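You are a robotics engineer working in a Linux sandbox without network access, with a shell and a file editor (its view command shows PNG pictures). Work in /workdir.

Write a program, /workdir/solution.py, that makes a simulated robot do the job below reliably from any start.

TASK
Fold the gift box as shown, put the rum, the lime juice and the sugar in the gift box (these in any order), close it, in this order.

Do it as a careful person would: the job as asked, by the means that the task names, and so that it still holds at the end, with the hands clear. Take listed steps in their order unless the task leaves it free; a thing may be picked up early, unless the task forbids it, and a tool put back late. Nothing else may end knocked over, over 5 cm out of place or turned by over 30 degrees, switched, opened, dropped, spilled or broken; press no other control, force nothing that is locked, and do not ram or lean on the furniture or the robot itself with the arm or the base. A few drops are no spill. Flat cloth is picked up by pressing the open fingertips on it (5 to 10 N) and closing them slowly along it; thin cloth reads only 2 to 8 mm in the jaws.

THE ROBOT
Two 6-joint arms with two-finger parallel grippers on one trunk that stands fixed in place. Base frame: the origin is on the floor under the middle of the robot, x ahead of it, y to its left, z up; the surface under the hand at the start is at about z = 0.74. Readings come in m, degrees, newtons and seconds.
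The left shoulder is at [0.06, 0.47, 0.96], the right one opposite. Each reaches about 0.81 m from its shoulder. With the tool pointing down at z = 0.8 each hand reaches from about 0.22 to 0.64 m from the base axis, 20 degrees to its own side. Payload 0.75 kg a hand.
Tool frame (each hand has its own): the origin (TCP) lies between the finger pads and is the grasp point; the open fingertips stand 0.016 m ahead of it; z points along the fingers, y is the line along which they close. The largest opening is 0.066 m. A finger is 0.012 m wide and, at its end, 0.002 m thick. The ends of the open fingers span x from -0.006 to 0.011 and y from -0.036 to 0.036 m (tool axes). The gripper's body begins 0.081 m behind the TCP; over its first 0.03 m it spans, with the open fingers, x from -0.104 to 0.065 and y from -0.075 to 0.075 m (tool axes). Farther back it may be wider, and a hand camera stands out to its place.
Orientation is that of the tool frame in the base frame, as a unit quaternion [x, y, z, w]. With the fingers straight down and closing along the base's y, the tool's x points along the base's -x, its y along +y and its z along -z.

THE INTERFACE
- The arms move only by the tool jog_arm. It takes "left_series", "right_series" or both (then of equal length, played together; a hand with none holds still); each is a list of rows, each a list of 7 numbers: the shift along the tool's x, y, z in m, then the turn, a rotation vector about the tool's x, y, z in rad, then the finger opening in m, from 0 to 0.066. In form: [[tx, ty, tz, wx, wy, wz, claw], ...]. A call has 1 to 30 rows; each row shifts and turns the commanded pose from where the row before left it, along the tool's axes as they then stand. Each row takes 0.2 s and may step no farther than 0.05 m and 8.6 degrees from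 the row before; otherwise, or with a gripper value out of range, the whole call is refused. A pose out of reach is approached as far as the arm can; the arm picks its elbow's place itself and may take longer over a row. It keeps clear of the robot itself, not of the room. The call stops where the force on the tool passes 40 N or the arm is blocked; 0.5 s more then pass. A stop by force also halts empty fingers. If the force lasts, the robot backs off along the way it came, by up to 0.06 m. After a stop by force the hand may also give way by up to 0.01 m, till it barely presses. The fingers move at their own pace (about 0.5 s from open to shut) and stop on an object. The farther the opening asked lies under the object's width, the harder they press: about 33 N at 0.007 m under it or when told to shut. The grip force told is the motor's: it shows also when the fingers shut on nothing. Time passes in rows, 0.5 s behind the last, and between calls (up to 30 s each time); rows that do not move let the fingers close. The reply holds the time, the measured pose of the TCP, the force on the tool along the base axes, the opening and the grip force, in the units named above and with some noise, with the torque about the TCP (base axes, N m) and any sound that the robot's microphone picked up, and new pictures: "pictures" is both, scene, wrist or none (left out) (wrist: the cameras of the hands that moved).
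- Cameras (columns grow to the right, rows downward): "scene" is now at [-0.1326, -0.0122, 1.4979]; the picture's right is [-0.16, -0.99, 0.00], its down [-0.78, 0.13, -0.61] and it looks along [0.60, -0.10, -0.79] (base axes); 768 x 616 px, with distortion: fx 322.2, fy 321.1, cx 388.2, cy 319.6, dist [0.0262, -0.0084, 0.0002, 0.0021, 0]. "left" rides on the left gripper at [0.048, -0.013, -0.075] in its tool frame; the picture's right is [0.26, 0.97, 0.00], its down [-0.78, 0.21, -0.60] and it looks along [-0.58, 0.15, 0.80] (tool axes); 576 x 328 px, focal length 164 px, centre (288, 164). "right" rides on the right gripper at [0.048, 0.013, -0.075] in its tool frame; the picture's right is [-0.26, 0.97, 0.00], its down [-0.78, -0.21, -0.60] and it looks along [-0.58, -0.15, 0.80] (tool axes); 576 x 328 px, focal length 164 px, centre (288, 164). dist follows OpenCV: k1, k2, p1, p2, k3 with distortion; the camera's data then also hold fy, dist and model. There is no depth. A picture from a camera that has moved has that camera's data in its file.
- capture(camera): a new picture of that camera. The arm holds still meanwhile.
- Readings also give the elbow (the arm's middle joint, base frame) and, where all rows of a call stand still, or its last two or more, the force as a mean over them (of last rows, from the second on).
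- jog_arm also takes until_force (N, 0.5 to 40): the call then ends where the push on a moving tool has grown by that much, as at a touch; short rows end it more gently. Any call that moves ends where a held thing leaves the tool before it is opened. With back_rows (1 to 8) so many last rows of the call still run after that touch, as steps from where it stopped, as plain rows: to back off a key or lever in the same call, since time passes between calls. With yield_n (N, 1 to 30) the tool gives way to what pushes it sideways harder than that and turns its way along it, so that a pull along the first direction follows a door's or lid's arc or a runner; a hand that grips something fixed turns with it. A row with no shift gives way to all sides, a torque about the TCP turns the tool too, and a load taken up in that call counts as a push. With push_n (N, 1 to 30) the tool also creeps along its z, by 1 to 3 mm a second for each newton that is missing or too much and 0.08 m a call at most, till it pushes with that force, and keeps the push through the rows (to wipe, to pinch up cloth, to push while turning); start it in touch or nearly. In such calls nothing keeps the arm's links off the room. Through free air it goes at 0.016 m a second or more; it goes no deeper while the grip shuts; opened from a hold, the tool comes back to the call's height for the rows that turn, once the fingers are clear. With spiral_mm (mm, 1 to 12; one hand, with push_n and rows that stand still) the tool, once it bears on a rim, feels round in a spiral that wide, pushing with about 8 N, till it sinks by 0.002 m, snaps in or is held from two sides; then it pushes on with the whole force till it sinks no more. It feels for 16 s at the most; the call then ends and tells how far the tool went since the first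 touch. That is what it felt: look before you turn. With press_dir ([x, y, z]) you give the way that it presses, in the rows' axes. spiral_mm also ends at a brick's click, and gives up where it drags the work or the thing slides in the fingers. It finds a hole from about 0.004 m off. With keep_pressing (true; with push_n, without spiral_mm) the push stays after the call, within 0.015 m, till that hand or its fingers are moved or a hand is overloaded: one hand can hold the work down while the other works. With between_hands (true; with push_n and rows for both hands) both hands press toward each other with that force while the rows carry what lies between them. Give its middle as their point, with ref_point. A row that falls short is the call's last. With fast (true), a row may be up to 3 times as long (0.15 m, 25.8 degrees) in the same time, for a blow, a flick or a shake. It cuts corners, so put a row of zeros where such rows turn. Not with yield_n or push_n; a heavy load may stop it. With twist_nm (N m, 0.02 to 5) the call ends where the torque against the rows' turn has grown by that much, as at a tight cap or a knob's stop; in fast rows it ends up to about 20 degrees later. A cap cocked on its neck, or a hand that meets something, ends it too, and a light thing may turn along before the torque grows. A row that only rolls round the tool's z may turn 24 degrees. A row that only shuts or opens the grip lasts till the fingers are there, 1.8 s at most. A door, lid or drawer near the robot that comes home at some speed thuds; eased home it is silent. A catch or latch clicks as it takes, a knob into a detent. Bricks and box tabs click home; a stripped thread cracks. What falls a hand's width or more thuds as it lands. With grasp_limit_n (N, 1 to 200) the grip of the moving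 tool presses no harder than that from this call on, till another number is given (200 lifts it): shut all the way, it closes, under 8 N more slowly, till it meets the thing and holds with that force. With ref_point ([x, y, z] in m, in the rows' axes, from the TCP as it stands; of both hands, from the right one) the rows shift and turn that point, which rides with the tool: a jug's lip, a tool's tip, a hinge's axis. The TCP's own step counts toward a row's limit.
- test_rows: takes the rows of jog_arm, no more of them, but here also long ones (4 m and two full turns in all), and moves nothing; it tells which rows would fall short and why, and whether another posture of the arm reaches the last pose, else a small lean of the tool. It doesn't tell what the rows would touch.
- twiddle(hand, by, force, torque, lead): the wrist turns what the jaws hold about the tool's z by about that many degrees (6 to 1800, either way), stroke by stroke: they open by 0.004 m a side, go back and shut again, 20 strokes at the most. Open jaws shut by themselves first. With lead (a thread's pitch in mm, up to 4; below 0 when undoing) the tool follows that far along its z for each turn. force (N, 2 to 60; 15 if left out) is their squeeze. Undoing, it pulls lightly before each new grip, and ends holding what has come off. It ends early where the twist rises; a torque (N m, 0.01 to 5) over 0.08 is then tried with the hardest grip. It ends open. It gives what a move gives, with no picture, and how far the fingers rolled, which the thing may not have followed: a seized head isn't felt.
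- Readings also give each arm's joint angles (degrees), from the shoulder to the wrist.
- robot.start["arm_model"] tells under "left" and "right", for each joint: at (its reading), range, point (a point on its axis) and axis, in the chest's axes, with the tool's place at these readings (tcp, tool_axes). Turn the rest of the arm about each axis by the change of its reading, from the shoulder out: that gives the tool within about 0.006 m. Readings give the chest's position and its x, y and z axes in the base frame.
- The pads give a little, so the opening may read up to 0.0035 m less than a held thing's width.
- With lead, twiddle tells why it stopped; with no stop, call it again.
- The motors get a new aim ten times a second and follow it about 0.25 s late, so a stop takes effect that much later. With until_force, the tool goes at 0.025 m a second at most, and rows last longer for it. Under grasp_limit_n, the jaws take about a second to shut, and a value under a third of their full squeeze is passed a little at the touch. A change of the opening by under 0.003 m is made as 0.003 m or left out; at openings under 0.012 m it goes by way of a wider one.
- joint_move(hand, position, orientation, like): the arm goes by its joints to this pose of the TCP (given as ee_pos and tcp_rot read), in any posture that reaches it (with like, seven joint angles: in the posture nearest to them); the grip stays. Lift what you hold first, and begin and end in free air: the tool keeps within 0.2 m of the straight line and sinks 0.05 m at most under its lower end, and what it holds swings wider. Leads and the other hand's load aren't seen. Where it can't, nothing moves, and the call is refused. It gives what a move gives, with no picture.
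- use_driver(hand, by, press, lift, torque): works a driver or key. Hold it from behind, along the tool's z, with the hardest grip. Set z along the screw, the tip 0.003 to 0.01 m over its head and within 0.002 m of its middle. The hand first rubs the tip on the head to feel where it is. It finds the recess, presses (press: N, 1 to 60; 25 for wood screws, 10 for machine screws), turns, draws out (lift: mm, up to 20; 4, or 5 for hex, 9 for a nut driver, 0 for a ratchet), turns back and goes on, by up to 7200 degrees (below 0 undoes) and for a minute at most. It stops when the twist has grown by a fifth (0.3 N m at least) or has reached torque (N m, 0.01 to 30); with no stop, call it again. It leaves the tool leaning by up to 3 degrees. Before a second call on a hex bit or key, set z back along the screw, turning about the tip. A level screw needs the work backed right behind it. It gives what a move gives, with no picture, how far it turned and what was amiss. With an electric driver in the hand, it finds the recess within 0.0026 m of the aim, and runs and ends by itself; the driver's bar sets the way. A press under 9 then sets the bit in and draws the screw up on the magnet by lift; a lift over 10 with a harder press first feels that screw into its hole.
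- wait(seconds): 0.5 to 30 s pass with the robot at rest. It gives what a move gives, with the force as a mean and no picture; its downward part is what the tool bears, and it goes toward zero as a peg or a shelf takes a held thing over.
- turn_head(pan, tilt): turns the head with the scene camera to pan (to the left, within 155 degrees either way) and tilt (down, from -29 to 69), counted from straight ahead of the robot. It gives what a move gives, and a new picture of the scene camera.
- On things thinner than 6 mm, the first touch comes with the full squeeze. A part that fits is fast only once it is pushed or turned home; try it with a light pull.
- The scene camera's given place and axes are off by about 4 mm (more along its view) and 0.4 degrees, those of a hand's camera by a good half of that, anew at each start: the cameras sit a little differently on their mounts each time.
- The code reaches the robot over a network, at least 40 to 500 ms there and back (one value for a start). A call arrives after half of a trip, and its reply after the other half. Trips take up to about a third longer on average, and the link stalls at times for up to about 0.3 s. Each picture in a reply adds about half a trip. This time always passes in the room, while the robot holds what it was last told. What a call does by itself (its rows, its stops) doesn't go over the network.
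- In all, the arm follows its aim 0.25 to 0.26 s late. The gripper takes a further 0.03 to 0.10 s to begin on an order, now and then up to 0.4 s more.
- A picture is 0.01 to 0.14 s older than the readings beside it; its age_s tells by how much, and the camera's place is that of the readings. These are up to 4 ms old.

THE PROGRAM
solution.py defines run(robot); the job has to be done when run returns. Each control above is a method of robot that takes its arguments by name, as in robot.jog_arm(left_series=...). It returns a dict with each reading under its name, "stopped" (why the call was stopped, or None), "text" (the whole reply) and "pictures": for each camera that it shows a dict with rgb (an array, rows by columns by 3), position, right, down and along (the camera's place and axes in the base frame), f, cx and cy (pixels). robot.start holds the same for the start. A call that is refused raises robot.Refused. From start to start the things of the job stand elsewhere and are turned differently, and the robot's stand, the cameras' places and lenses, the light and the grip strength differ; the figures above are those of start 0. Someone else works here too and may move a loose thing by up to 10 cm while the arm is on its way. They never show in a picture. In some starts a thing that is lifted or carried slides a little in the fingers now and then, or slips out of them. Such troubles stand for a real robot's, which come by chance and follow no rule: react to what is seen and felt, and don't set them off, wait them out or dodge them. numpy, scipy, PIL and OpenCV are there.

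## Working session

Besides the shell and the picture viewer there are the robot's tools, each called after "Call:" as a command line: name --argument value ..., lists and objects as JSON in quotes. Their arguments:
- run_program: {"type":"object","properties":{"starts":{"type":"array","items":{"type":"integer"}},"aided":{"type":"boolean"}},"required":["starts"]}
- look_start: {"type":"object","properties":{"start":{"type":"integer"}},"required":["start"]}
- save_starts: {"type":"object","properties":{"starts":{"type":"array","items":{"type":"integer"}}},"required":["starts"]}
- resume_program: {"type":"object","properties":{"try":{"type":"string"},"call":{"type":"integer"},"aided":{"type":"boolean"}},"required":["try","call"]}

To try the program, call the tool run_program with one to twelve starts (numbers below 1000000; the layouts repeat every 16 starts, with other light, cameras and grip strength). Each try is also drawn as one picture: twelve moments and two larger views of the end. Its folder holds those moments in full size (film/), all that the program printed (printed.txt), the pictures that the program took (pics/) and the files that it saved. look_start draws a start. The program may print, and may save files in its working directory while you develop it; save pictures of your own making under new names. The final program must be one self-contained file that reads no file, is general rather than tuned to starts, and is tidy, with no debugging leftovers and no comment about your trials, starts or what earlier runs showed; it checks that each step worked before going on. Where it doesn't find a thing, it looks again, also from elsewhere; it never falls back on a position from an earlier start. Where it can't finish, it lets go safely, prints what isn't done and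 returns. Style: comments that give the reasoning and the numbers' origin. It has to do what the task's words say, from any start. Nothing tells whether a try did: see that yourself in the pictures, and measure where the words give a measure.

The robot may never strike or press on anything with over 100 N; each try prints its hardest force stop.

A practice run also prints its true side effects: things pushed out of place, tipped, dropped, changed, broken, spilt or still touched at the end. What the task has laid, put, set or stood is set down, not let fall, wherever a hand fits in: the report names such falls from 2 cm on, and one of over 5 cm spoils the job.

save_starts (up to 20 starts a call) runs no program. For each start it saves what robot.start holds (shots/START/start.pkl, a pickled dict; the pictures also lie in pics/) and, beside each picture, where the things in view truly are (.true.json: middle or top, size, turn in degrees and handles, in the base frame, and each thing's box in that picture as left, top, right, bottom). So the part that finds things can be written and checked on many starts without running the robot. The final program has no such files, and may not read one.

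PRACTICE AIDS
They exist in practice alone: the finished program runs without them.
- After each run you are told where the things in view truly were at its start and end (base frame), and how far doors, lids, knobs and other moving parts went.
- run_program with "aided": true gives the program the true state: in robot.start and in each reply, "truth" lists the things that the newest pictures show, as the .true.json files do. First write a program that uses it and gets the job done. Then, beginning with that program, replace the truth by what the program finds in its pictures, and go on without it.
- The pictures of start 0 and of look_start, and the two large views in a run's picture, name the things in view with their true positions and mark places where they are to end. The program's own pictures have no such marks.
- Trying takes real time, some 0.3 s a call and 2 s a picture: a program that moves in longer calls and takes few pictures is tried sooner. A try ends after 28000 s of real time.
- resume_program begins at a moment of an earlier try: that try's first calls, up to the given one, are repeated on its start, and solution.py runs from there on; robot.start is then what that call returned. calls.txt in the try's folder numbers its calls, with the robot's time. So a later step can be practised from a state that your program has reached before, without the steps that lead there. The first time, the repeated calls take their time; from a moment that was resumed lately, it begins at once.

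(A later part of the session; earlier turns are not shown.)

```bash
cd /workdir; cat dev/motion.py; cat dev/main.py
```

```text
"""Folds the gift box from its flat blank, puts the rum, the lime juice and the sugar in, and closes it.

The folds go as the card on the table shows them: the sides, their ears, the front wall (rolled over the front ears till
its two tabs click into the floor), the back wall, and then the lid's wings and flap. This board springs back by about
65 degrees, so a crease is bent that much past the angle at which it has to stay.

The file has four parts: moving the arms, tracking the box, finding the things, and the steps of the job.
Poses are 4 x 4 matrices in m, in the base frame. Places on the box or on a thing are in mm, angles of creases and leans
of the hand in degrees, forces in N. The box's axes start under the middle of its floor: v points to the front wall
(the robot's left, during the folding), u across it (away from the robot), and z up.
"""
import re
from functools import partial
from itertools import product

import numpy as np
import cv2
from scipy.spatial.transform import Rotation

# ---------------------------------------------------------------------------------------------------- Moving the arms

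HANDS = ("left", "right")
# From the robot's description: the table's height, how far the fingertips stand ahead of the TCP, the widest opening.
TABLE = 0.74
TIP = 0.016
OPEN = 0.066


def turn(vec):
    """Rotation matrix of a rotation vector."""
    return cv2.Rodrigues(np.asarray(vec, float))[0]


def turn_between(a, b):
    """Rotation vector (outer axes) that takes orientation a to orientation b."""
    return Rotation.from_matrix(b @ a.T).as_rotvec()


def unit(v):
    v = np.asarray(v, float)
    return v / np.linalg.norm(v)


def frame(rot=np.eye(3), pos=(0, 0, 0)):
    m = np.eye(4)
    m[:3, :3], m[:3, 3] = rot, pos
    return m


def inverse(m):
    return frame(m[:3, :3].T, -m[:3, :3].T @ m[:3, 3])


def apply(m, points):
    return np.asarray(points, float) @ m[:3, :3].T + m[:3, 3]


def blend(a, b, s):
    """The pose that lies the share s of the way from a to b."""
    return frame(turn(s * turn_between(a[:3, :3], b[:3, :3])) @ a[:3, :3], a[:3, 3] + s * (b[:3, 3] - a[:3, 3]))


def gap(a, b):
    """Distance (m) and angle (degrees) between two poses."""
    return np.linalg.norm(a[:3, 3] - b[:3, 3]), np.degrees(np.linalg.norm(turn_between(a[:3, :3], b[:3, :3])))


TO_TIP = frame(pos=(0, 0, TIP))
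# Of the seven joints that are read, the third never turns.
MOVING = [0, 1, 3, 4, 5, 6]
# The wrist's roll is kept short of its stop; a path may ask for a little more, and the roll then just stays behind.
MAX_ROLL, SPARE_ROLL = np.radians([170, 22])
# How soft the joints are (N m per rad): the push of the tool against how far its command lies beyond it.
STIFFNESS = np.array([155.0, 155, 155, 80, 80, 80])


class Stop(Exception):
    """A step can't go on as planned."""


class Arm:
    """Model of one soft arm; all poses are those of the point between the fingertips.

    q are the joint angles as read, and q + error the true ones (the cameras tell the error). goal is where the
    joints are meant to be; the command lies beyond it by what friction, weight and the wanted push take away."""

    def __init__(self, name, start):
        self.name = name
        model, chest = start["arm_model"][name], np.array(start["chest position"])
        self.axes = np.array([unit(model["axis"][j]) for j in MOVING])
        self.points = np.array(model["point"])[MOVING] + chest
        self.q0 = np.radians(model["at"])[MOVING]
        self.limits = np.radians(model["range"])[MOVING]
        self.limits[5] += [-SPARE_ROLL, SPARE_ROLL]
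        u, _, vt = np.linalg.svd(np.array(model["tool_axes"]).T)
        self.home = frame(u @ vt, np.array(model["tcp"]) + chest) @ TO_TIP
        self.error = np.zeros(6)
        # Each joint's sag and friction (degrees of lag): usual values to begin with, which learn() refines, and their doubt.
        self.friction = np.radians([[0, -0.4, 0, 0, -0.2, 0], [0.2, 1.15, 0.58, 0.25, 0.35, 0.25]]).T.copy()
        self.doubt = np.tile(np.diag(np.radians([0.5, 0.15]) ** 2), (6, 1, 1))
        self.read(start)
        self.resync()
        self.opening = float(np.clip(self.width, 0, OPEN))

    def read(self, reply):
        n = self.name
        self.reading = frame(Rotation.from_quat(reply[n + "_tcp_rot"]).as_matrix(), reply[n + "_ee_pos"]) @ TO_TIP
        # The pose is read more finely than the joint angles, so these only serve as the first guess.
        self.q = self.solve(self.reading, np.radians(reply[n + "_joint angles"])[MOVING])[0]
        self.width = reply[n + "_gripper_width"]
        self.force = np.array(reply[n + "_contact_force"])

    def resync(self):
        """The robot now commands the pose that it measures."""
        self.command, self.goal = self.reading.copy(), self.q.copy()
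        self.slack, self.load, self.travel = np.zeros((3, 6))
        self.push = np.zeros(3)

    @property
    def pose(self):
        """Where the fingertips truly are."""
        return self.forward(self.q + self.error)[0]

    @property
    def aim(self):
        """Where they are meant to be."""
        return self.forward(self.goal + self.error)[0]

    def forward(self, q):
        """Pose, Jacobian and places of the joints for these joint angles."""
        rot, pos, axes, points = np.eye(3), np.zeros(3), [], []
        for axis, point, angle in zip(self.axes, self.points, q - self.q0):
            axes.append(rot @ axis)
            points.append(rot @ point + pos)
            step = turn(axis * angle)
            pos = pos + rot @ (point - step @ point)
            rot = rot @ step
        pose, axes, points = frame(rot, pos) @ self.home, np.array(axes), np.array(points)
        return pose, np.vstack([np.cross(axes, pose[:3, 3] - points).T, axes.T]), points

    def solve(self, pose, q, rounds=40):
        """Joint angles for a pose, by damped Newton steps from q, and the miss that remains."""
        for _ in range(rounds):
            now, jac, _ = self.forward(q)
            miss = np.r_[pose[:3, 3] - now[:3, 3], cv2.Rodrigues(pose[:3, :3] @ now[:3, :3].T)[0].ravel()]
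            if np.abs(miss).max() < 2e-5:
                break
            step = np.linalg.solve(jac.T @ jac + 1e-5 * np.eye(6), jac.T @ miss)
            q = np.clip(q + step * min(1, 0.3 / np.abs(step).max()), *self.limits.T)
        return q, np.abs(miss).max()

    def posture(self, pose):
        """True joint angles for a pose, with the elbow up and the wrist bent down; None if out of reach."""
        for roll in (0, 2, -2):
            q, miss = self.solve(pose, np.array([0.7, 0.5, 1.7, 0, 0.9, roll]))
            if miss < 1e-3 and q[4] > 0 and abs(q[3]) < 2.3:
                return q
        return None

    def follow(self, poses, q):
        """True joint angles along these poses, going on from q."""
        path = []
        for pose in poses:
            q, miss = self.solve(pose, q)
            if miss > 2e-3:
                raise Stop(f"the {self.name} hand can't reach {pose[:3, 3].round(3)}")
            path.append(q)
        return path

    def lead(self, path, forces):
        """Commands that make the joints follow this path and the tips push with these forces."""
        commands = []
        for q, force in zip(path, forces):
            q = np.r_[q[:5], np.clip(q[5], -MAX_ROLL, MAX_ROLL)]
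            step, load = q - self.error - self.goal, self.forward(q)[1][:3].T @ force / STIFFNESS
            # The lead that overcomes friction swings round within the first 0.2 degrees after a joint turns back.
            self.slack = np.clip(self.slack + 12 * step + 3 * (load - self.load), -self.friction[:, 1], self.friction[:, 1])
            self.travel = np.where(step * self.travel >= 0, self.travel, 0) + step
            self.goal, self.load, self.push = q - self.error, load, force
            commands.append(self.forward(self.goal + self.friction[:, 0] + self.slack + load)[0])
        return commands

    def learn(self, moved):
        """After a move through free air, what each joint lags is its friction plus its unbalanced weight."""
        lag = self.solve(self.command, self.q)[0] - self.q
        for j in range(6):
            self.doubt[j] += np.diag(np.radians([0.3, 0.03]) ** 2) * min(1.0, moved / 0.15)
            # A joint that hardly moved tells nothing, nor do the two rolls while the wrist is nearly straight.
            if abs(self.travel[j]) < np.radians(1.0) or (j in (3, 5) and abs(self.q[4]) < 0.25):
                continue
            seen = np.array([1.0, np.sign(self.travel[j])])
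            gain = self.doubt[j] @ seen / (seen @ self.doubt[j] @ seen + np.radians(0.13) ** 2)
            self.friction[j] += gain * (lag[j] - seen @ self.friction[j])
            self.doubt[j] -= np.outer(gain, seen @ self.doubt[j])
        self.friction[:, 1] = np.maximum(self.friction[:, 1], np.radians(0.05))

    def rows(self, commands, gradually=False):
        """Rows of jog_arm for these commands; gradually spreads the fingers' travel over all of them."""
        rows, last = [], self.command @ inverse(TO_TIP)
        first = np.clip(self.width, 0, OPEN) if gradually else self.opening
        for command, opening in zip(commands, np.linspace(first, self.opening, len(commands) + 1)[1:]):
            now = command @ inverse(TO_TIP)
            step = inverse(last) @ now
            rows.append(np.r_[step[:3, 3], Rotation.from_matrix(step[:3, :3]).as_rotvec(), opening].tolist())
            last = now
        return rows


def sample(start, waypoints, step, step_deg=6.0):
    """Poses along straight lines through the waypoints, no farther apart than these steps."""
    poses = []
    for end in waypoints:
        dist, angle = gap(start, end)
        n = max(1, int(np.ceil(max(dist / step, angle / step_deg) - 1e-6)))
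        poses += [blend(start, end, (i + 1) / n) for i in range(n)]
        start = end
    return poses


class Body:
    """Both arms, and the calls that move them."""

    def __init__(self, robot):
        self.robot = robot
        self.arms = {h: Arm(h, robot.start) for h in HANDS}
        self.clicks, self.carrying, self.last = 0, None, "left"

    def take(self, reply):
        """Takes in a reply. Any stop resets the commands of both arms."""
        self.clicks += str(reply.get("heard", "")).count("click")
        for arm in self.arms.values():
            arm.read(reply)
        if reply["stopped"]:
            for arm in self.arms.values():
                arm.resync()
            raise Stop(reply["stopped"])

    def play(self, hand, commands, gradually=False, **options):
        """Sends commands in calls of 30 rows, each row safely under the limits of 0.05 m and 8.6 degrees."""
        arm, other = self.arms[hand], self.arms[HANDS[hand == "left"]]
        state, pinning, self.last = (arm.goal, arm.slack, arm.load, arm.push), other.push, hand
        while commands:
            commands = sample(arm.command, commands, 0.04, 8.0)
            rows, arm.command = arm.rows(commands[:30], gradually), commands[:30][-1]
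            try:
                self.take(self.robot.jog_arm(**{hand + "_series": rows}, **options))
                commands = commands[30:]
            except Stop as stop:
                # Board that springs out from between the fingers ends a call as a dropped thing does.
                if self.carrying or "left the tool" not in str(stop):
                    raise
                row = re.search(r"row (\d+)", str(stop))
                commands = commands[min(int(row[1]) if row else 1, len(commands) - 1):] if len(commands) > 1 else []
                if pinning.any():
                    self.press(other.name, pinning, 2)
                    log('      repin', other.force, float(np.linalg.norm(other.force)))
                arm.goal, arm.slack, arm.load, arm.push = state

    def move(self, hand, waypoints, step=0.02, opening=None, push=None, **options):
        """Along straight lines; push is a force (base axes) or a function of the pose that gives one."""
        arm = self.arms[hand]
        poses = sample(arm.aim, waypoints, step)
        moved = gap(arm.aim, poses[-1])[0]
        if opening is not None:
            arm.opening = float(opening)
        forces = [np.zeros(3) if push is None else push(p) if callable(push) else np.array(push, float) for p in poses]
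        self.play(hand, arm.lead(arm.follow(poses, arm.goal + arm.error), forces), **options)
        if push is None:
            arm.learn(moved)

    def trace(self, hand, poses, forces, **options):
        """One row a pose, each with the force (base axes) that the tips are to exert there."""
        arm = self.arms[hand]
        self.play(hand, arm.lead(arm.follow(poses, arm.goal + arm.error), forces), **options)

    def together(self, **paths):
        """Both hands at once; each path is that hand's poses (30 at most) and the forces to exert there."""
        series, self.last = {}, "left"
        for hand, (poses, forces) in paths.items():
            arm = self.arms[hand]
            commands = arm.lead(arm.follow(poses, arm.goal + arm.error), forces)
            series[hand + "_series"], arm.command = arm.rows(commands), commands[-1]
        self.take(self.robot.jog_arm(**series))

    def swing(self, hand, pose, opening=None):
        """Through free air by the joints, which can't run into the wrist's singular pose or a joint's end."""
        arm = self.arms[hand]
        start, end = arm.goal + arm.error, arm.posture(pose)
        if end is None:
            raise Stop(f"the {hand} hand can't reach {pose[:3, 3].round(3)}")
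        moved = gap(arm.aim, pose)[0]
        n = int(max(moved / 0.025, np.abs(end - start).max() / 0.1)) + 2
        if opening is not None:
            arm.opening = float(opening)
        ease = np.sin(np.linspace(0, np.pi / 2, n + 1)[1:])
        self.play(hand, arm.lead([start + s * (end - start) for s in ease], np.zeros((n, 3))))
        arm.learn(moved)

    def anchor(self, hand):
        """Rows are relative, and one that falls short shifts all later ones; a joint move names the pose outright."""
        arm, like = self.arms[hand], np.zeros(7)
        pose, before, like[MOVING] = arm.command @ inverse(TO_TIP), arm.q, np.degrees(arm.q)
        try:
            self.take(self.robot.joint_move(hand=hand, position=pose[:3, 3].tolist(), like=like.tolist(),
                                            orientation=Rotation.from_matrix(pose[:3, :3]).as_quat().tolist()))
        except self.robot.Refused:
            return
        arm.friction[:, 0] -= arm.q - before

    def press(self, hand, force, rows=4, **options):
        """Lean on what the tips touch with this force (base axes), without dragging it."""
        arm = self.arms[hand]
        arm.goal, arm.load = arm.q.copy(), np.zeros(6)
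        goal = arm.lead([arm.q + arm.error], [np.array(force, float)])[0]
        self.play(hand, [blend(arm.command, goal, (i + 1) / rows) for i in range(rows)], **options)

    def grip(self, hand, opening, rows=3, **options):
        arm = self.arms[hand]
        arm.opening = float(opening)
        self.play(hand, [arm.command] * rows, **options)


def run(robot):
    job = Job(robot)
    steps = job.steps()
    for i, (name, action) in enumerate(steps):
        if not job.do(name, action):
            print("Not done:", ", ".join(name for name, _ in steps[i:]))
            return
    print("The box is folded, filled and closed.")
```

```bash
cd /workdir; sed -n 1,330p dev/job.py
```

```text
# ------------------------------------------------------------------------------------------------------------ The job
# The places below come from the blank's measures in blank_panels: the sides' creases lie at u = +-91.5, those of the
# front and back walls at v = +-96.7, all walls are 53 high, and the lid is 183 long and reaches to u = +-87.2.
# Gripped, one board reads 2 to 4 mm and the double front wall 8 to 9.5 mm. A crease takes about 0.1 N m, that is 2 to 5 N
# at a fingertip, while the loose box slides under 2 to 3 N: so one hand holds it whenever the other folds.

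U, V, UP = np.eye(3)
OWN = {"left": 1, "right": -1}  # the sign of y on each hand's own side
SIDE = {1: "far", -1: "near"}  # su, the sign of u, tells the two sides apart; sv tells front from back


def spin(axis, degrees):
    return turn(np.asarray(axis, float) * np.radians(degrees))


def spot(x, y, yaw=0.0):
    """A pose on the table."""
    return frame(spin(UP, yaw), [x, y, TABLE])


def lifted(pose, height):
    return frame(pos=height / 1000 * UP) @ pose


def tool(lean_u, lean_v, az):
    """Orientation with the wrist leaning by these degrees toward +u and +v; the fingers close toward azimuth az."""
    z = -unit([np.tan(np.radians(lean_u)), np.tan(np.radians(lean_v)), 1])
    y = np.array([np.cos(np.radians(az)), np.sin(np.radians(az)), 0])
    y = unit(y - z * (y @ z))
    return np.c_[np.cross(y, z), y, z]


def astride(out, side, roll, lean):
    """Orientation that closes across a crease: finger `side` is the outer one, the wrist is rolled outward by
    `roll` and leans along the crease (toward UP x out) by `lean` degrees."""
    y = side * out
    return spin(np.cross(UP, out), roll) @ spin(out, -lean) @ np.c_[np.cross(y, -UP), y, -UP]


def heel(rot):
    """From the middle of a fingertip to its lower corner (mm); the tip spans -6 to 11 mm along the tool's x."""
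    return rot[:, 0] * np.clip(2.5 - 100 * rot[2, 0], -6, 11)


def radial(out, degrees, r, off=0.0):
    """The point r along a panel that is folded up by this angle, and off its middle plane on the outer side."""
    c, s = np.cos(np.radians(degrees)), np.sin(np.radians(degrees))
    return out * (r * c + off * s) + UP * (r * s - off * c)


def need(condition, otherwise):
    if not condition:
        raise Stop(otherwise)


class Bench:
    """What all steps share: places in the box's axes, looking, parking, and moving the box."""

    def __init__(self, robot):
        self.robot, self.body = robot, Body(robot)
        self.arms, self.eye = self.body.arms, Tracker(self.body)
        # edge is the table's, once seen; states are the ways the creases may stand if the step at hand is broken off.
        self.edge, self.attempt, self.states = None, 0, [{}]

    def at(self, place, rot):
        """Pose for a place (mm) and an orientation in the box's axes."""
        return self.eye.box @ frame(rot, np.array(place, float) / 1000)

    def on(self, panel, place, rot, angles):
        """Pose that rides on a panel, given in the flat blank's coordinates (mm), for these changed angles."""
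        return folded(self.eye.box, self.eye.angles | angles)[panel] @ frame(rot, np.array(place, float) / 1000)

    def where(self, hand):
        return apply(inverse(self.eye.box), self.arms[hand].pose[:3, 3]) * 1000

    def force(self, force):
        """A force or a shift in the box's axes, in those of the base."""
        return self.eye.box[:3, :3] @ np.asarray(force, float)

    def holds(self, hand, least, most):
        """Whether the fingers have stopped between these openings (mm)."""
        return least < self.arms[hand].width * 1000 < most

    def rise(self, hand, height):
        """Lifts the hand straight up, till it is at least this high over the table."""
        pose = self.arms[hand].aim
        if pose[2, 3] < TABLE + height / 1000 - 0.002:
            self.body.move(hand, [frame(pose[:3, :3], [*pose[:2, 3], TABLE + height / 1000])], 0.015)

    def over(self, hand, pose, opening, height=85):
        """Brings the hand over a pose, above the walls."""
        self.rise(hand, height)
        self.body.swing(hand, frame(pose[:3, :3], [*pose[:2, 3], TABLE + height / 1000]), opening / 1000)

    def park(self, hand, x=0.33, y=0.42):
        """Takes the hand aside, where it hides nothing of the box from the scene camera."""
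        pose = frame(tool(0, 0, 90), [x, OWN[hand] * y, TABLE + 0.22])
        if gap(self.arms[hand].aim, pose)[0] > 0.03:
            self.rise(hand, 110)
            self.body.swing(hand, pose)
            self.body.anchor(hand)

    def release(self, hand, by=12):
        self.body.grip(hand, min(OPEN, self.arms[hand].width + by / 1000), grasp_limit_n=200)

    def withdraw(self):
        """Lets go and takes both hands away, each first backward along its fingers; the one that holds the box goes last."""
        self.body.carrying = None
        for hand in sorted(HANDS, key=lambda hand: hand != self.body.last):
            arm = self.arms[hand]
            for move in (lambda: self.release(hand, 45) if arm.width > 0.001 else None,
                         lambda: self.body.move(hand, [arm.aim @ frame(pos=-0.04 * UP)], 0.01), lambda: self.park(hand)):
                try:
                    move()
                except (Stop, self.robot.Refused) as stop:
                    print("on the way back:", stop)

    def settle(self, hand, pose, within=0.0012):
        """Corrects for where the joints' friction left the hand."""
        arm = self.arms[hand]
        self.body.move(hand, [pose], 0.008)
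        for _ in range(2):
            miss = pose[:3, 3] - arm.pose[:3, 3]
            if np.linalg.norm(miss[:2]) < within:
                break
            self.body.move(hand, [frame(pos=miss * [0.8, 0.8, 0]) @ arm.aim] * 2)

    def look(self, camera, options=({},)):
        """Measures the box anew with this camera, or failing that with the scene camera."""
        self.eye.loosen()
        seen = self.eye.look(camera, None, 3, options) or self.eye.look("scene", None, 3, options)
        need(seen, "the box isn't seen where it was")

    def locate(self):
        """Finds the box anew, from other places of the hands and the head if need be."""
        yaws = np.degrees(yaw_of(self.eye.box)) + np.arange(-60, 61, 4)
        for x, y, pan in ((0.33, 0.42, 0), (0.25, 0.6, 12), (0.45, 0.62, -12)):
            for hand in HANDS:
                self.park(hand, x, y)
            self.robot.turn_head(pan=pan, tilt=55)
            if self.eye.search(yaws, self.states):
                return
        raise Stop("the box isn't found")

    def calibrate(self):
        """Shows the blank to each hand's camera in six postures, which tells the joints' zero errors."""
        if self.attempt:
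            self.eye = Tracker(self.body)
            self.locate()
        before = self.eye.box
        for hand, s in OWN.items():
            seen = 0
            # Places (mm), leans and turns that set every joint differently; they are gone through again if need be.
            for i, (x, y, z, lean_u, lean_v, az) in enumerate(2 * (
                    (300, 130, 150, 15, 0, 50), (340, 220, 120, 0, 0, 0), (350, 100, 110, 0, 30, 0),
                    (400, 130, 110, -25, 10, 80), (430, 180, 100, 0, 10, 20), (330, 40, 100, -10, 35, -20))):
                if i >= 6 and seen >= 5:
                    break
                rot = tool(lean_u, s * lean_v, 90 + s * (az - 90))
                self.body.swing(hand, frame(rot, [x / 1000, s * y / 1000, TABLE + z / 1000]), OPEN)
                seen += self.eye.look(hand, tries=6)
            self.park(hand)
            need(seen >= 4, f"the {hand} camera doesn't show the blank")
        view = self.eye.capture("scene")
        need(self.eye.look("scene", view) and gap(before, self.eye.box)[0] < 0.025, "the blank was moved meanwhile")
        self.edge = table_edge(view, self.eye.camera("scene", view, self.eye.state))

    def hold(self, hand, u, v, lean_u=-10, lean_v=30, force=10):
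        """Pins the board down with the shut fingers; the wrist leans away from the other hand."""
        rot = tool(lean_u, OWN[hand] * lean_v, 90)
        pose = self.at(np.array([u, v, 3.0]) - heel(rot), rot)
        self.over(hand, pose, 0)
        self.body.move(hand, [lifted(pose, 10)], 0.012)
        self.body.move(hand, [pose], 0.003, push=-3 * UP)
        self.body.press(hand, -force * UP)
        log('      pin', hand, force, self.arms[hand].force, float(np.linalg.norm(self.arms[hand].force)))

    def slide(self, goal, force=6):
        """Drags the blank to the goal pose with a fingertip of each hand."""
        # The fingertips slip a little, so the drag is repeated, and each time a larger miss (mm) will do.
        for within in (8, 8, 10, 12, 15, 20):
            for hand in HANDS:
                self.park(hand)
            self.eye.loosen(0.01, 0.05)
            self.look("scene")
            shift, angle = gap(self.eye.box, goal)
            if shift < within / 1000 and angle < 0.4 * within:
                return
            # One finger on the front wall (or the floor, once that wall is up) and one on the lid, both near x = 0.38,
            # where the arms reach best.
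            flat = self.eye.angles["front wall"] < 20
            for hand, v, lean in (("left", 130, 15) if flat else ("left", 10, 0), ("right", -200, 15)):
                x = apply(self.eye.box, v / 1000 * V)[0]
                self.hold(hand, np.clip((0.38 - x) * 1000, -60, 60), v, lean_u=0, lean_v=lean, force=force)
            start, tips = self.eye.box, {hand: arm.aim for hand, arm in self.arms.items()}
            n = int(np.clip(max(shift / 0.006, angle / 1.5), 4, 30))
            shifts = [blend(start, goal, s) @ inverse(start) for s in np.linspace(0, 1, n + 1)[1:]]
            drag = lambda tip: 0.4 * unit((shifts[-1] @ tip - tip)[:3, 3]) - UP
            self.body.together(**{hand: ([m @ tip for m in shifts], [force * drag(tip)] * n) for hand, tip in tips.items()})
            self.eye.place(goal)
        raise Stop("the blank doesn't slide to its place")

    def take_front(self):
        """The left hand grips the double front wall."""
        pose = lambda: self.at([0, 93.3, 14], astride(V, 1, 0, 0))
        if not (self.holds("left", 6, 11) and gap(self.arms["left"].pose, pose())[0] < 0.015):
            self.over("left", pose(), 40)
            self.look("left")
            self.body.move("left", [pose()], 0.01)
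            self.body.grip("left", 0, 5, grasp_limit_n=200)
            need(self.holds("left", 6, 11), "the fingers missed the front wall")

    def carry(self, goal):
        """Drags the box by its front wall, and keeps hold of it."""
        self.take_front()
        grip = inverse(self.eye.box) @ self.arms["left"].aim
        goal = frame(goal[:3, :3], [*goal[:2, 3], self.eye.box[2, 3]])
        shares = np.linspace(0, 1, 4 + int(gap(self.eye.box, goal)[1] / 3))[1:]
        self.body.move("left", [blend(self.eye.box, goal, s) @ grip for s in shares], 0.01)
        self.eye.place(self.arms["left"].pose @ inverse(grip))

    def work_place(self, x=0.362, inside=0.09, y=0.07):
        """Where the box lies for the work: at x, but with its middle this far inside the table's edge.

        There both hands reach all of the blank, and it stays clear of the card that stands behind it."""
        return spot(max(x, self.edge + inside), y)

    def first_place(self):
        """The near side is folded farther out, where its ear lies on the table and the hand clears the robot's plate."""
        return self.work_place(0.403 + 0.006 * min(self.attempt, 2), 0.135, 0.075) @ frame(spin(UP, -1))


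class Tray(Bench):
    """Folds the sides, the ears and the front wall."""

    def pinch(self, su, hover, squeeze, inward, down=11, upto=42):
        """Lifts a flat side: one finger presses the floor by the crease, the other takes the side's edge and rolls up.

        No finger gets under board that lies flat, but the jaws just span the side's 53 mm. The outer fingertip hovers
        this far (mm) over the table while the jaws squeeze and the hand pushes inward (N). Tells whether the grip held."""
        hand, arm, body = "left", self.arms["left"], self.body
        out, side, edge, opening = su * U, 1, np.array([su * 144.7, 74, 0]), 61
        rot = lambda tilt: spin(np.cross(UP, out), tilt) @ astride(out, side, 0, 0)
        # Places are those of the outer fingertip.
        pose = lambda place, tilt: self.at(place - side * opening / 2 * rot(tilt)[:, 1], rot(tilt))
        tip = lambda finger: apply(inverse(self.eye.box) @ arm.pose, finger * side * arm.width / 2 * V) * 1000
        self.over(hand, pose(edge, 0), opening, 75)
        body.move(hand, [pose(edge + 12 * out + 35 * UP, 0)], 0.012, grasp_limit_n=200)
        self.look(hand)
        opening = arm.width * 1000

        def touch(place, tilt, force):
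            body.move(hand, [pose(place, tilt)], 0.003, push=-3 * UP)
            body.press(hand, -force * UP, 3)

        # The cameras can't give heights to a tenth of a millimetre, so the board and the table are felt in turn.
        self.settle(hand, pose(edge + 1 * out + 10 * UP, 0))
        touch(edge + 1 * out + 2 * UP, 0, 6)
        board = tip(-1)[2]
        log('      inner', tip(-1), tip(1))
        body.move(hand, [pose(edge + 7 * out + 8 * UP, 6)], 0.004)
        touch(edge + 7 * out - UP, 6, 6)
        table = tip(1)[2]
        log('      outer', tip(-1), tip(1))
        body.move(hand, [pose(edge - 2 * out + table * UP, 6)], 0.002, push=self.force(-2 * UP - 4 * out))
        log('      slid', tip(-1), tip(1))
        # The roll at which the inner fingertip bears on the board and the outer one meets its 3 mm edge.
        level, trim = np.degrees(np.arcsin((board - table - hover) / opening)), 0.0
        for _ in range(4):
            place = tip(1) * [1, 1, 0] + (table + hover) * UP
            body.move(hand, [pose(place, level + trim)] * 2, push=self.force(-down * UP - 2 * out))
            miss = level - np.degrees(np.arcsin((tip(-1) - tip(1))[2] / opening))
            log('      set', tip(-1), tip(1), level, '%.2f' % miss, arm.force)
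            if abs(miss) < 0.25:
                break
            trim += miss
        body.press(hand, self.force(-down * UP - inward * out), 1)
        body.grip(hand, 0, 6, grasp_limit_n=squeeze)
        log('      shut', tip(-1), tip(1), arm.width * 1000)
        if self.holds(hand, 48, 65):
            pivot, opening, angles = tip(-1), arm.width * 1000, np.linspace(0, upto, 15)[1:]
            arc = lambda t: pivot + 2 * np.sin(np.radians(t)) * UP + radial(out, t - level, opening)
            body.trace(hand, [pose(arc(t), level + trim - t) for t in angles],
                       [self.force(-down * (1 - t / 150) * UP - inward * (1 - t / 80) * out) for t in angles])
        log('      rolled', tip(-1), tip(1), arm.force, arm.width * 1000)
        held = self.holds(hand, 42, 65)
        body.move(hand, [lifted(arm.aim, 6)] * 2, opening=min(OPEN, arm.width + 0.006), grasp_limit_n=200)
        body.grip(hand, OPEN, 1)
        body.move(hand, [self.at([*self.where(hand)[:2], 70], rot(-0.6 * upto))], 0.012)
        return held

    def sweep(self, su, start=17, upto=168):
        """Folds a side over, from the angle that the pinch leaves, with the inner face of the outer finger.

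        From 168 degrees the side springs back to upright. Tells whether it was under the finger."""
        hand, body = "left", self.body
        out, side, crease, width = su * U, -su, np.array([su * 91.5, 50, 1.5]), 53.2
        roll, lean = (10, 20) if su > 0 else (8, 0)

        def pose(angle, start, shift=np.zeros(3)):
            """The fingertip reaches past the side's edge: at first as far as the table allows, later by 11 mm."""
            rho = np.interp(angle, [50, 130], [roll, 0])
            rot = astride(out, side, rho, lean)
            depth = np.clip((radial(out, start, width, 1.5)[2] - 2) / np.cos(np.radians(roll)), 6, 15)
            depth = np.interp(angle, [start, 70], [depth, 11])
            tip = radial(out, angle, width, 1.5) - depth * radial(out, max(angle, 90 - rho), 1)
            return self.at(crease + tip + shift - heel(rot) - 33 * side * rot[:, 1], rot)

        def push(angle):
            return self.force(radial(out, angle + 90, 1.2 + angle / 40) - out * np.interp(angle, [35, 70], [3, 0]))

        self.over(hand, pose(25, 25, 10 * out), 66, 90)
        body.move(hand, [pose(25, 25, 10 * out + 60 * UP)], 0.012, grasp_limit_n=200)
        self.look(hand)
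        body.move(hand, [pose(start, start, shift) for shift in (10 * out + 25 * UP, 10 * out, 2 * out)], 0.006)
        body.move(hand, [pose(start, start)] * 3, push=push(start))
        angles = np.arange(start, upto + 1, 3)[1:]
        body.trace(hand, [pose(a, start) for a in angles], [push(a) for a in angles])
        # The board resists more toward the end, and the soft arm lags by that: push on till the finger is there.
        lag = lambda: 1000 * (self.arms[hand].pose - pose(angles[-1], start))[2, 3]
        first = lag()
        for more in (1.6, 2.2, 2.8):
            snap('      swept')
            log('        lag', lag(), self.where(hand), self.arms[hand].force)
            if lag() < 3.5 or self.arms[hand].force[2] > 24:
                break
            body.move(hand, [pose(angles[-1], start)] * 2, push=more * push(angles[-1]))
```

```bash
cd /workdir; sed -n 725,1074p dev/job.py
```

```text
        self.hold("left", 0, -126, 0, 37, 14)
        snap('      pinned'); log('        ', self.where("left"), self.arms["left"].force)
        body.move("right", [under(a) for a in np.linspace(start + 20, 72, 22)])
        snap('      lift')
        self.robot.wait(seconds=10)
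        body.move("right", [under(a) for a in np.arange(70, 10, -5)])
        body.move("right", [frame(pos=self.force([0, -0.05, 0.02])) @ self.arms["right"].aim])
        for hand in HANDS:
            self.park(hand)
        self.look("scene", self.states)
        need(self.eye.angles["lid"] > 17, "the lid doesn't stay up")

    def on_lid(self, wall, lid, reach=10, off=0.0):
        """The shut right fingertips stand on the lid's outer face, this far from its crease."""
        panel = folded(np.eye(4), {"back wall": wall, "lid": lid})["lid"]
        tip = apply(panel, np.array([0, -149.6 - reach, -2 - off]) / 1000)
        return self.behind(tip * 1000, np.interp(wall + lid, [90, 180], [55, 30]))

    def lid_push(self, stations):
        """The right hand's path through stations: angles of back wall and lid, push forward and down (N)."""
        return ([self.on_lid(wall, lid) for wall, lid, _, _ in stations],
                [self.force(ahead * V - down * UP) for _, _, ahead, down in stations])

    def lid_shut(self):
        """From above, a gaping lid hardly changes the outline; seen from the front, both its corners stand out.

        Back wall and lid make 180 degrees when the box is shut, and 166 when the flap rests on the front wall."""
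        self.over("left", self.at([0, 195, 0], tool(0, 10, -15)), 66, 110)
        self.look("left", self.states[:2])
        snap('      checked', "left"); log('        ', self.eye.angles["back wall"], self.eye.angles["lid"])
        self.park("left")
        return self.eye.angles["back wall"] + self.eye.angles["lid"] > 173

    def close(self):
        """The right fingertips push the back wall upright and the lid forward; the left hand steers the flap in.

        The wings pass the back ears only while the back wall stands at 84 degrees or more."""
        body = self.body
        self.states = [{"back wall": wall, "lid": lid} for wall, lid in ((88, 93), (86, 75), (55, 42), (47, 36))]
        now = lambda: (self.eye.angles["back wall"], self.eye.angles["lid"])
        if sum(now()) < 130:
            self.carry(self.work_place())
            self.release("left", 30)
            self.rise("left", 90)
        elif self.lid_shut():
            return

        def corner(gape, reach, roll, opening):
            """The left hand's inner fingertip lies this far from the hinge of a lid that gapes by this angle."""
            rot = astride(V, 1, max(roll - gape, -4), 0)
            tip = np.array([0, -100.4, 54.3]) + radial(V, gape, reach, -1.5) - 2.5 * rot[:, 0]
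            return box @ frame(rot, (tip + opening / 2 * rot[:, 1]) / 1000)

        box = self.eye.box
        # The left fingers first back the front wall, so that the push from behind doesn't shove the box away.
        body.swing("left", corner(9, 228, 45, 0), 0)
        self.eye.loosen(0.005, 0.05)
        self.look("left")
        box = self.eye.box
        body.move("left", [corner(-4, 212, 40, 0), corner(-4, 200.5, 40, 0)], 0.008)
        body.swing("right", lifted(self.on_lid(*now(), off=60), 30), 0)
        self.look("right")
        wall, lid = now()
        body.move("right", [self.on_lid(wall, lid, off=10)], 0.01)
        upright, pushed = (85, lid, 2, 0), (86, 52, 2, 3)
        stations = np.vstack([np.linspace((wall, lid, 0, 0), upright, 14), np.linspace(upright, pushed, 6)])
        body.trace("right", *self.lid_push(stations))
        snap('      raised'); log('        ', self.where("right"))
        body.move("left", [corner(gape, 228, 38, 0) for gape in (0, 18, 36, 52)], 0.02)
        snap('      left up')
        body.move("left", [corner(52, 162, 38, 66)], opening=OPEN)
        # Stations: the left hand's corner(), its push back and down (N), the right hand's lid_push(), and the rows. The jaws
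        # span the lid's front corner and squeeze the flap till it passes behind the front wall; then both hands press home.
        last = (52, 162, 38, 66)
        for grip, back, down, push, rows in (((24, 156, 38, 66), 0, 0.5, (86, 70, 2, 3), 14),
                                             ((21, 146, 42, 39), 3, 1, (86, 72, 2.5, 3), 6),
                                             ((9.5, 146, 42, 39), 3, 2, (87, 82, 3, 3), 10),
                                             ((8.5, 146, 20, 45), 0, 2, (87, 83, 3, 3), 6),
                                             ((6, 150, 6, 60), 0, 3, (88, 85, 3, 3), 4),
                                             ((-0.5, 153, 0, 60), 0, 6, (90, 91, 6, 8), 10)):
            self.arms["left"].opening = grip[3] / 1000
            way = [corner(*step) for step in np.linspace(last, grip, rows + 1)[1:]]
            body.together(left=(way, [self.force(-back * V - down * UP)] * rows),
                          right=self.lid_push(np.linspace(pushed, push, rows + 1)[1:]))
            last, pushed = grip, push
            snap('      %s' % (grip,)); snap('        ', "left"); log('        ', self.where("left"), self.where("right"), self.arms["left"].force, self.arms["right"].force)
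            left = self.arms["left"]
            need(left.pose[2, 3] < corner(*grip)[2, 3] + 0.012 and left.force[2] < 14 + 3 * down, "the lid doesn't go down")
        body.move("right", [self.on_lid(90, 90)] * 3, push=-3 * UP)
        body.move("right", [self.on_lid(90, 90, off=10)], 0.002)
        body.move("right", [self.on_lid(90, 90, -30, 60)], 0.01)
        snap('      right off')
        body.move("left", [corner(0, 153, 0, 60), corner(4, 153, 4, 60)], 0.002)
        for hand in HANDS:
            self.park(hand)
        snap('      parked')
        self.robot.wait(seconds=10)
        self.look("scene", self.states)
        need(sum(now()) > 130 and self.lid_shut(), "the lid doesn't stay shut")


class Job(Lid):
    """Handles the things, and runs the steps."""

    def __init__(self, robot):
        super().__init__(robot)
        self.done, self.things = set(), {}

    def survey(self, item):
        """Finds a thing with the scene camera, with the hands moved out of the way if need be."""
        for x, y in ((0.33, 0.42), (0.25, 0.25), (0.27, 0.62), (0.5, 0.6)):
            for hand in HANDS:
                self.park(hand, x, y)
            view = self.eye.capture("scene")
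            camera = self.eye.camera("scene", view, self.eye.state)
            halves = [item.find(view, camera, (0.49, s * 0.33), (0.28, 0.33)) for s in (1, -1)]
            score, pose = max(halves, key=lambda found: found[0])
            if score > item.sure:
                self.things[item] = pose
                return
        raise Stop(f"the {item.name} isn't found")

    def in_reach(self, hand, *poses):
        """Whether the arm takes these poses with its elbow and wrist well bent and some roll to spare."""
        postures = (self.arms[hand].posture(pose) for pose in poses)
        elbow, wrist, roll = np.radians([22, 15, 160])
        return all(q is not None and q[2] > elbow and q[4] > wrist and abs(q[5]) < roll for q in postures)

    @staticmethod
    def grip_on(item, roll, lean, az):
        """The fingers' pose in the thing's axes: by its heavy part, 12 mm down its sides."""
        return frame(tool(roll, lean, az), np.array([0, -10 * bool(item.marks), item.height - 12]) / 1000)

    def pick(self, hand, item, grip, opening=66):
        """Grips a thing; gives the fingers' pose in its axes.

        Someone may have moved it by up to 10 cm, so the hand's camera finds it again from two heights."""
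        body, pose = self.body, self.things[item]
        self.over(hand, pose @ grip, opening, 110)
        for height in (95, 45):
            for _ in range(3):
                body.move(hand, [lifted(pose @ grip, height)], 0.015, grasp_limit_n=200)
                view = self.eye.capture(hand)
                camera = self.eye.camera(hand, view, self.eye.state)
                score, seen = item.refine(view, camera, pose)
                if score < item.sure:
                    score, seen = item.find(view, camera, pose[:2, 3], (0.12, 0.12), pose[2, 3])
                need(score > item.least, f"the {item.name} isn't under the hand")
                if not item.marks and gap(seen, pose)[1] > 90:
                    seen = seen @ frame(spin(UP, 180))
                (shift, angle), pose = gap(seen, pose), seen
                self.things[item] = pose
                need(angle < 60, f"the {item.name} lies another way round")
                if shift < 0.02 and angle < 10:
                    break
        self.settle(hand, lifted(pose @ grip, 22), 0.002)
        body.move(hand, [pose @ grip], 0.005)
        # 22 N are many times the things' weight, and spare the sugar's carton.
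        body.grip(hand, 0, 6, grasp_limit_n=22)
        need(self.holds(hand, item.width - 6, item.width + 4), f"the fingers missed the {item.name}")
        grip = frame(grip[:3, :3], [0, *(inverse(pose) @ self.arms[hand].pose)[1:3, 3]])
        body.carrying = hand, item, pose @ grip
        return grip

    def convey(self, hand, goal):
        """Along a straight line, turning about the upright the way round that the wrist allows."""
        arm = self.arms[hand]
        start, q = arm.aim, arm.goal + arm.error
        angle, end = yaw_of(goal @ inverse(start)), arm.posture(goal)
        need(end is not None, f"the {hand} hand can't reach {goal[:3, 3].round(3)}")
        wrist = (end - q)[[0, 5]] @ arm.axes[[0, 5], 2]
        angle += 2 * np.pi * round((wrist - angle) / (2 * np.pi))
        turned = lambda s: frame(turn([0, 0, s * angle]) @ start[:3, :3], blend(start, goal, s)[:3, 3])
        self.body.move(hand, [turned(s) for s in np.linspace(0, 1, int(abs(angle) / 0.1) + 2)[1:-1]] + [goal], 0.015)

    def set_down(self, hand, item, pose):
        """Lowers the thing till it bears, and opens by just 7 mm, which keeps the fingers off walls and neighbours."""
        arm = self.arms[hand]
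        for height in (26, 8):
            self.settle(hand, lifted(pose, height), 0.002)
        self.body.move(hand, [frame(pos=(pose[2, 3] - arm.pose[2, 3] - 0.0015) * UP) @ arm.aim] * 3, 0.004)
        need(self.holds(hand, item.width - 6, item.width + 4), f"the {item.name} slipped from the fingers")
        self.body.carrying = None
        self.body.grip(hand, item.width / 1000 + 0.007, 4, grasp_limit_n=200)
        self.body.move(hand, [lifted(pose, 25), lifted(pose, 75)], 0.008)

    def put_back(self):
        """A thing that is still in the fingers after a failure goes back to where it was taken from."""
        if self.body.carrying:
            hand, item, pose = self.body.carrying
            if self.holds(hand, item.width - 6, item.width + 4):
                self.body.move(hand, [self.arms[hand].aim] * 2)
                if gap(self.arms[hand].pose, pose)[0] > 0.06:
                    self.rise(hand, 80)
                    self.convey(hand, lifted(pose, 66))
                self.set_down(hand, item, pose)

    def in_the_way(self, item, pose):
        """Whether the blank or the hands would meet a thing that lies here while the box is folded."""
        corners = apply(pose, item.corners)
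        # The stretch of table that the blank (0.59 m long) and the hands at its ends take up at the work places.
        if ((corners[:, 0] < 0.575) & (corners[:, 1] > -0.41) & (corners[:, 1] < 0.385)).any():
            return True
        # The blank's outline with 15 mm to spare, on its way there.
        for s in np.linspace(0, 1, 6):
            u, v, _ = apply(inverse(blend(self.eye.box, self.first_place(), s)), corners).T * 1000
            if ((np.abs(u) < 160) & (v > -395) & (v < 225)).any() and s > 0:
                return True
        return False

    def shift(self, item):
        """Lays a thing on a free spot at the side, well in reach."""
        pose = self.things[item]
        hand = "left" if pose[1, 3] > 0 else "right"
        others = [other[:2, 3] for thing, other in self.things.items() if thing is not item]
        goals = [spot(x, OWN[hand] * y, yaw) for x in np.arange(max(0.32, self.edge + 0.07), 0.54, 0.03)
                 for y in np.arange(0.44, 0.57, 0.02) for yaw in np.degrees(yaw_of(pose)) + np.arange(-90, 91, 30)]
        # Farther apart than the longest thing is long, no two can touch; 12 mm allow for the miss in setting down.
        free = lambda goal: all(np.linalg.norm(goal[:2, 3] - other) > 0.135 for other in others)
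        goals = [g for g in goals if free(g) and not self.in_the_way(item, frame(pos=-OWN[hand] * 0.012 * V) @ g)]
        goals.sort(key=lambda g: gap(g, pose) @ np.array([1, 0.001]))
        for roll, lean, az in product((0, 8, -8), (0, 12, -12, 24, -24, 36, -36, 45, -45), (0, 180)):
            grip = self.grip_on(item, roll, lean, az)
            if self.in_reach(hand, pose @ grip, lifted(pose @ grip, 100)):
                goal = next((g for g in goals[:40] if self.in_reach(hand, g @ grip, lifted(g @ grip, 75))), None)
                if goal is not None:
                    break
        else:
            raise Stop(f"the {item.name} is out of reach")
        grip = self.pick(hand, item, grip)
        self.rise(hand, 45)
        self.convey(hand, lifted(goal @ grip, 35))
        self.set_down(hand, item, goal @ grip)
        self.things[item] = goal

    def clear_table(self):
        """Moves aside what would be in the way of the folding."""
        for item in ITEMS:
            self.survey(item)
        for _ in range(2 * len(ITEMS)):
            blocking = [item for item in ITEMS if self.in_the_way(item, self.things[item])]
            if not blocking:
                return
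            self.shift(blocking[0])
            self.survey(blocking[0])
        raise Stop("a thing stays in the way")

    def turn_box(self):
        """Turns the open box to face the robot, so that both hands can come in low over its sides."""
        self.park("right")
        goal = spot(self.work_place()[0, 3], -0.02, 90)
        for _ in range(3):
            self.carry(goal)
            self.release("left", 25)
            self.park("left")
            self.eye.loosen(0.008, 0.08)
            self.look("scene")
            if gap(self.eye.box, goal)[0] < 0.02 and gap(self.eye.box, goal)[1] < 8:
                return
        raise Stop("the box doesn't turn")

    def load(self, item):
        """Puts a thing in its place in the box, from wherever it lies now, also from a wrong place inside."""
        self.survey(item)
        inside = np.abs((inverse(self.eye.box) @ self.things[item])[:2, 3]).max() < 0.1
        goal = lambda: self.eye.box @ item.place
        for _ in range(2):
            pose = lifted(self.things[item], 3 * inside)
            hand = "left" if pose[1, 3] > self.eye.box[1, 3] else "right"
            # A bottle can be gripped either way round; the sugar is alike at both ends, so it may be laid either way.
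            turns = ((0, 0), (180, 0)) if item.marks else ((0, 0), (0, 180))
            ways = [(self.grip_on(item, 0, -8, az), flip) for az, flip in turns]
            ways = [(grip, flip) for grip, flip in ways if self.in_reach(
                hand, goal() @ grip, *(lifted(pose @ frame(spin(UP, flip)) @ grip, z) for z in (0, 100)))]
            if ways or inside:
                break
            self.shift(item)
        need(ways, f"the {item.name} is out of reach")
        grip, flip = min(ways, key=lambda way: inside * gap(pose @ frame(spin(UP, way[1])), goal())[1])
        self.things[item] = pose @ frame(spin(UP, flip))
        grip = self.pick(hand, item, grip, item.width + 11 if inside else 66)
        held = item.place @ grip
        beside = lambda u, z: self.at([u, 25, held[2, 3] * 1000 + z], held[:3, :3])
        # A thing may slip from the fingers, so it is carried 3 cm over the table and lifted only for the 53 mm wall.
        if inside:
            self.rise(hand, 78)
            self.convey(hand, lifted(goal() @ grip, 64))
        else:
            self.rise(hand, 45)
            self.convey(hand, beside(OWN[hand] * 185, 32))
            way = [beside(OWN[hand] * 170, 64), beside(held[0, 3] * 1000, 64), lifted(goal() @ grip, 64)]
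            self.body.move(hand, way, 0.012)
        self.body.move(hand, [lifted(goal() @ grip, 40)], 0.012)
        self.look(hand)
        self.set_down(hand, item, goal() @ grip)
        self.body.move(hand, [beside(held[0, 3] * 1000, 100)], 0.012)
        self.eye.loosen()
        view = self.eye.capture(hand)
        self.eye.look(hand, view)
        score, pose = item.refine(view, self.eye.camera(hand, view, self.eye.state), goal())
        self.body.move(hand, [beside(OWN[hand] * 185, 100)])
        need(score > item.least, f"the {item.name} isn't seen in the box")
        log('      placed', apply(inverse(self.eye.box), pose[:3, 3]) * 1000, np.abs(apply(inverse(self.eye.box) @ pose, item.corners)).max(0) * 1000)
        u, v, _ = apply(inverse(self.eye.box) @ pose, item.corners).T * 1000
        # The wings and the flap come down within 5 mm of the walls; the open back wall leans out and will push a thing in.
        need(np.abs(u).max() < 85 and v.max() < 85 and v.min() > -104, f"the {item.name} lies where the lid has to go")
        self.things[item] = pose

    def steps(self):
        """The job, in order. Creasing the wings and the lid lays the back wall flat, so it is raised once more."""
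        return [("find the blank", self.locate),
                ("calibrate the hands", self.calibrate),
                ("clear the table", self.clear_table),
                *((f"fold the {SIDE[su]} side", partial(self.fold_side, su)) for su in (-1, 1)),
                ("tuck the front ears", partial(self.tuck_ears, 1)),
                ("tuck the back ears", partial(self.tuck_ears, -1)),
                ("fold the front wall", self.fold_front),
                *((f"crease the {SIDE[su]} back ear", partial(self.flatten_ear, su)) for su in SIDE),
                ("raise the back wall", self.raise_back_wall),
                *((f"fold the {SIDE[su]} wing", partial(self.fold_wing, su)) for su in SIDE),
                ("fold the flap", self.fold_flap),
                *((f"crease the {SIDE[su]} wing", partial(self.crease_wing, su)) for su in SIDE),
                ("crease the lid", self.crease_lid),
                ("raise the back wall again", self.raise_back_wall),
                ("turn the box", self.turn_box),
                *((f"put in the {item.name}", partial(self.load, item)) for item in ITEMS),
                ("close the box", self.close)]

    def retreat(self):
        """After a failure: sets down what is carried, lets go, and takes the hands away."""
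        try:
            self.put_back()
        except (Stop, self.robot.Refused) as stop:
            print("putting back:", stop)
        self.withdraw()

    def do(self, name, action, tries=6):
        """Tries a step till its checks pass; between tries the hands go away and the box is found anew."""
        self.states = [{}]
        for self.attempt in range(tries):
            try:
                if self.attempt:
                    self.locate()
                action()
                return True
            # A picture with nothing usable in it can also end in one of the numerical errors.
            except (Stop, self.robot.Refused, ValueError, IndexError, cv2.error) as stop:
                print(f"{name}: {stop}")
                self.retreat()
        return False
```

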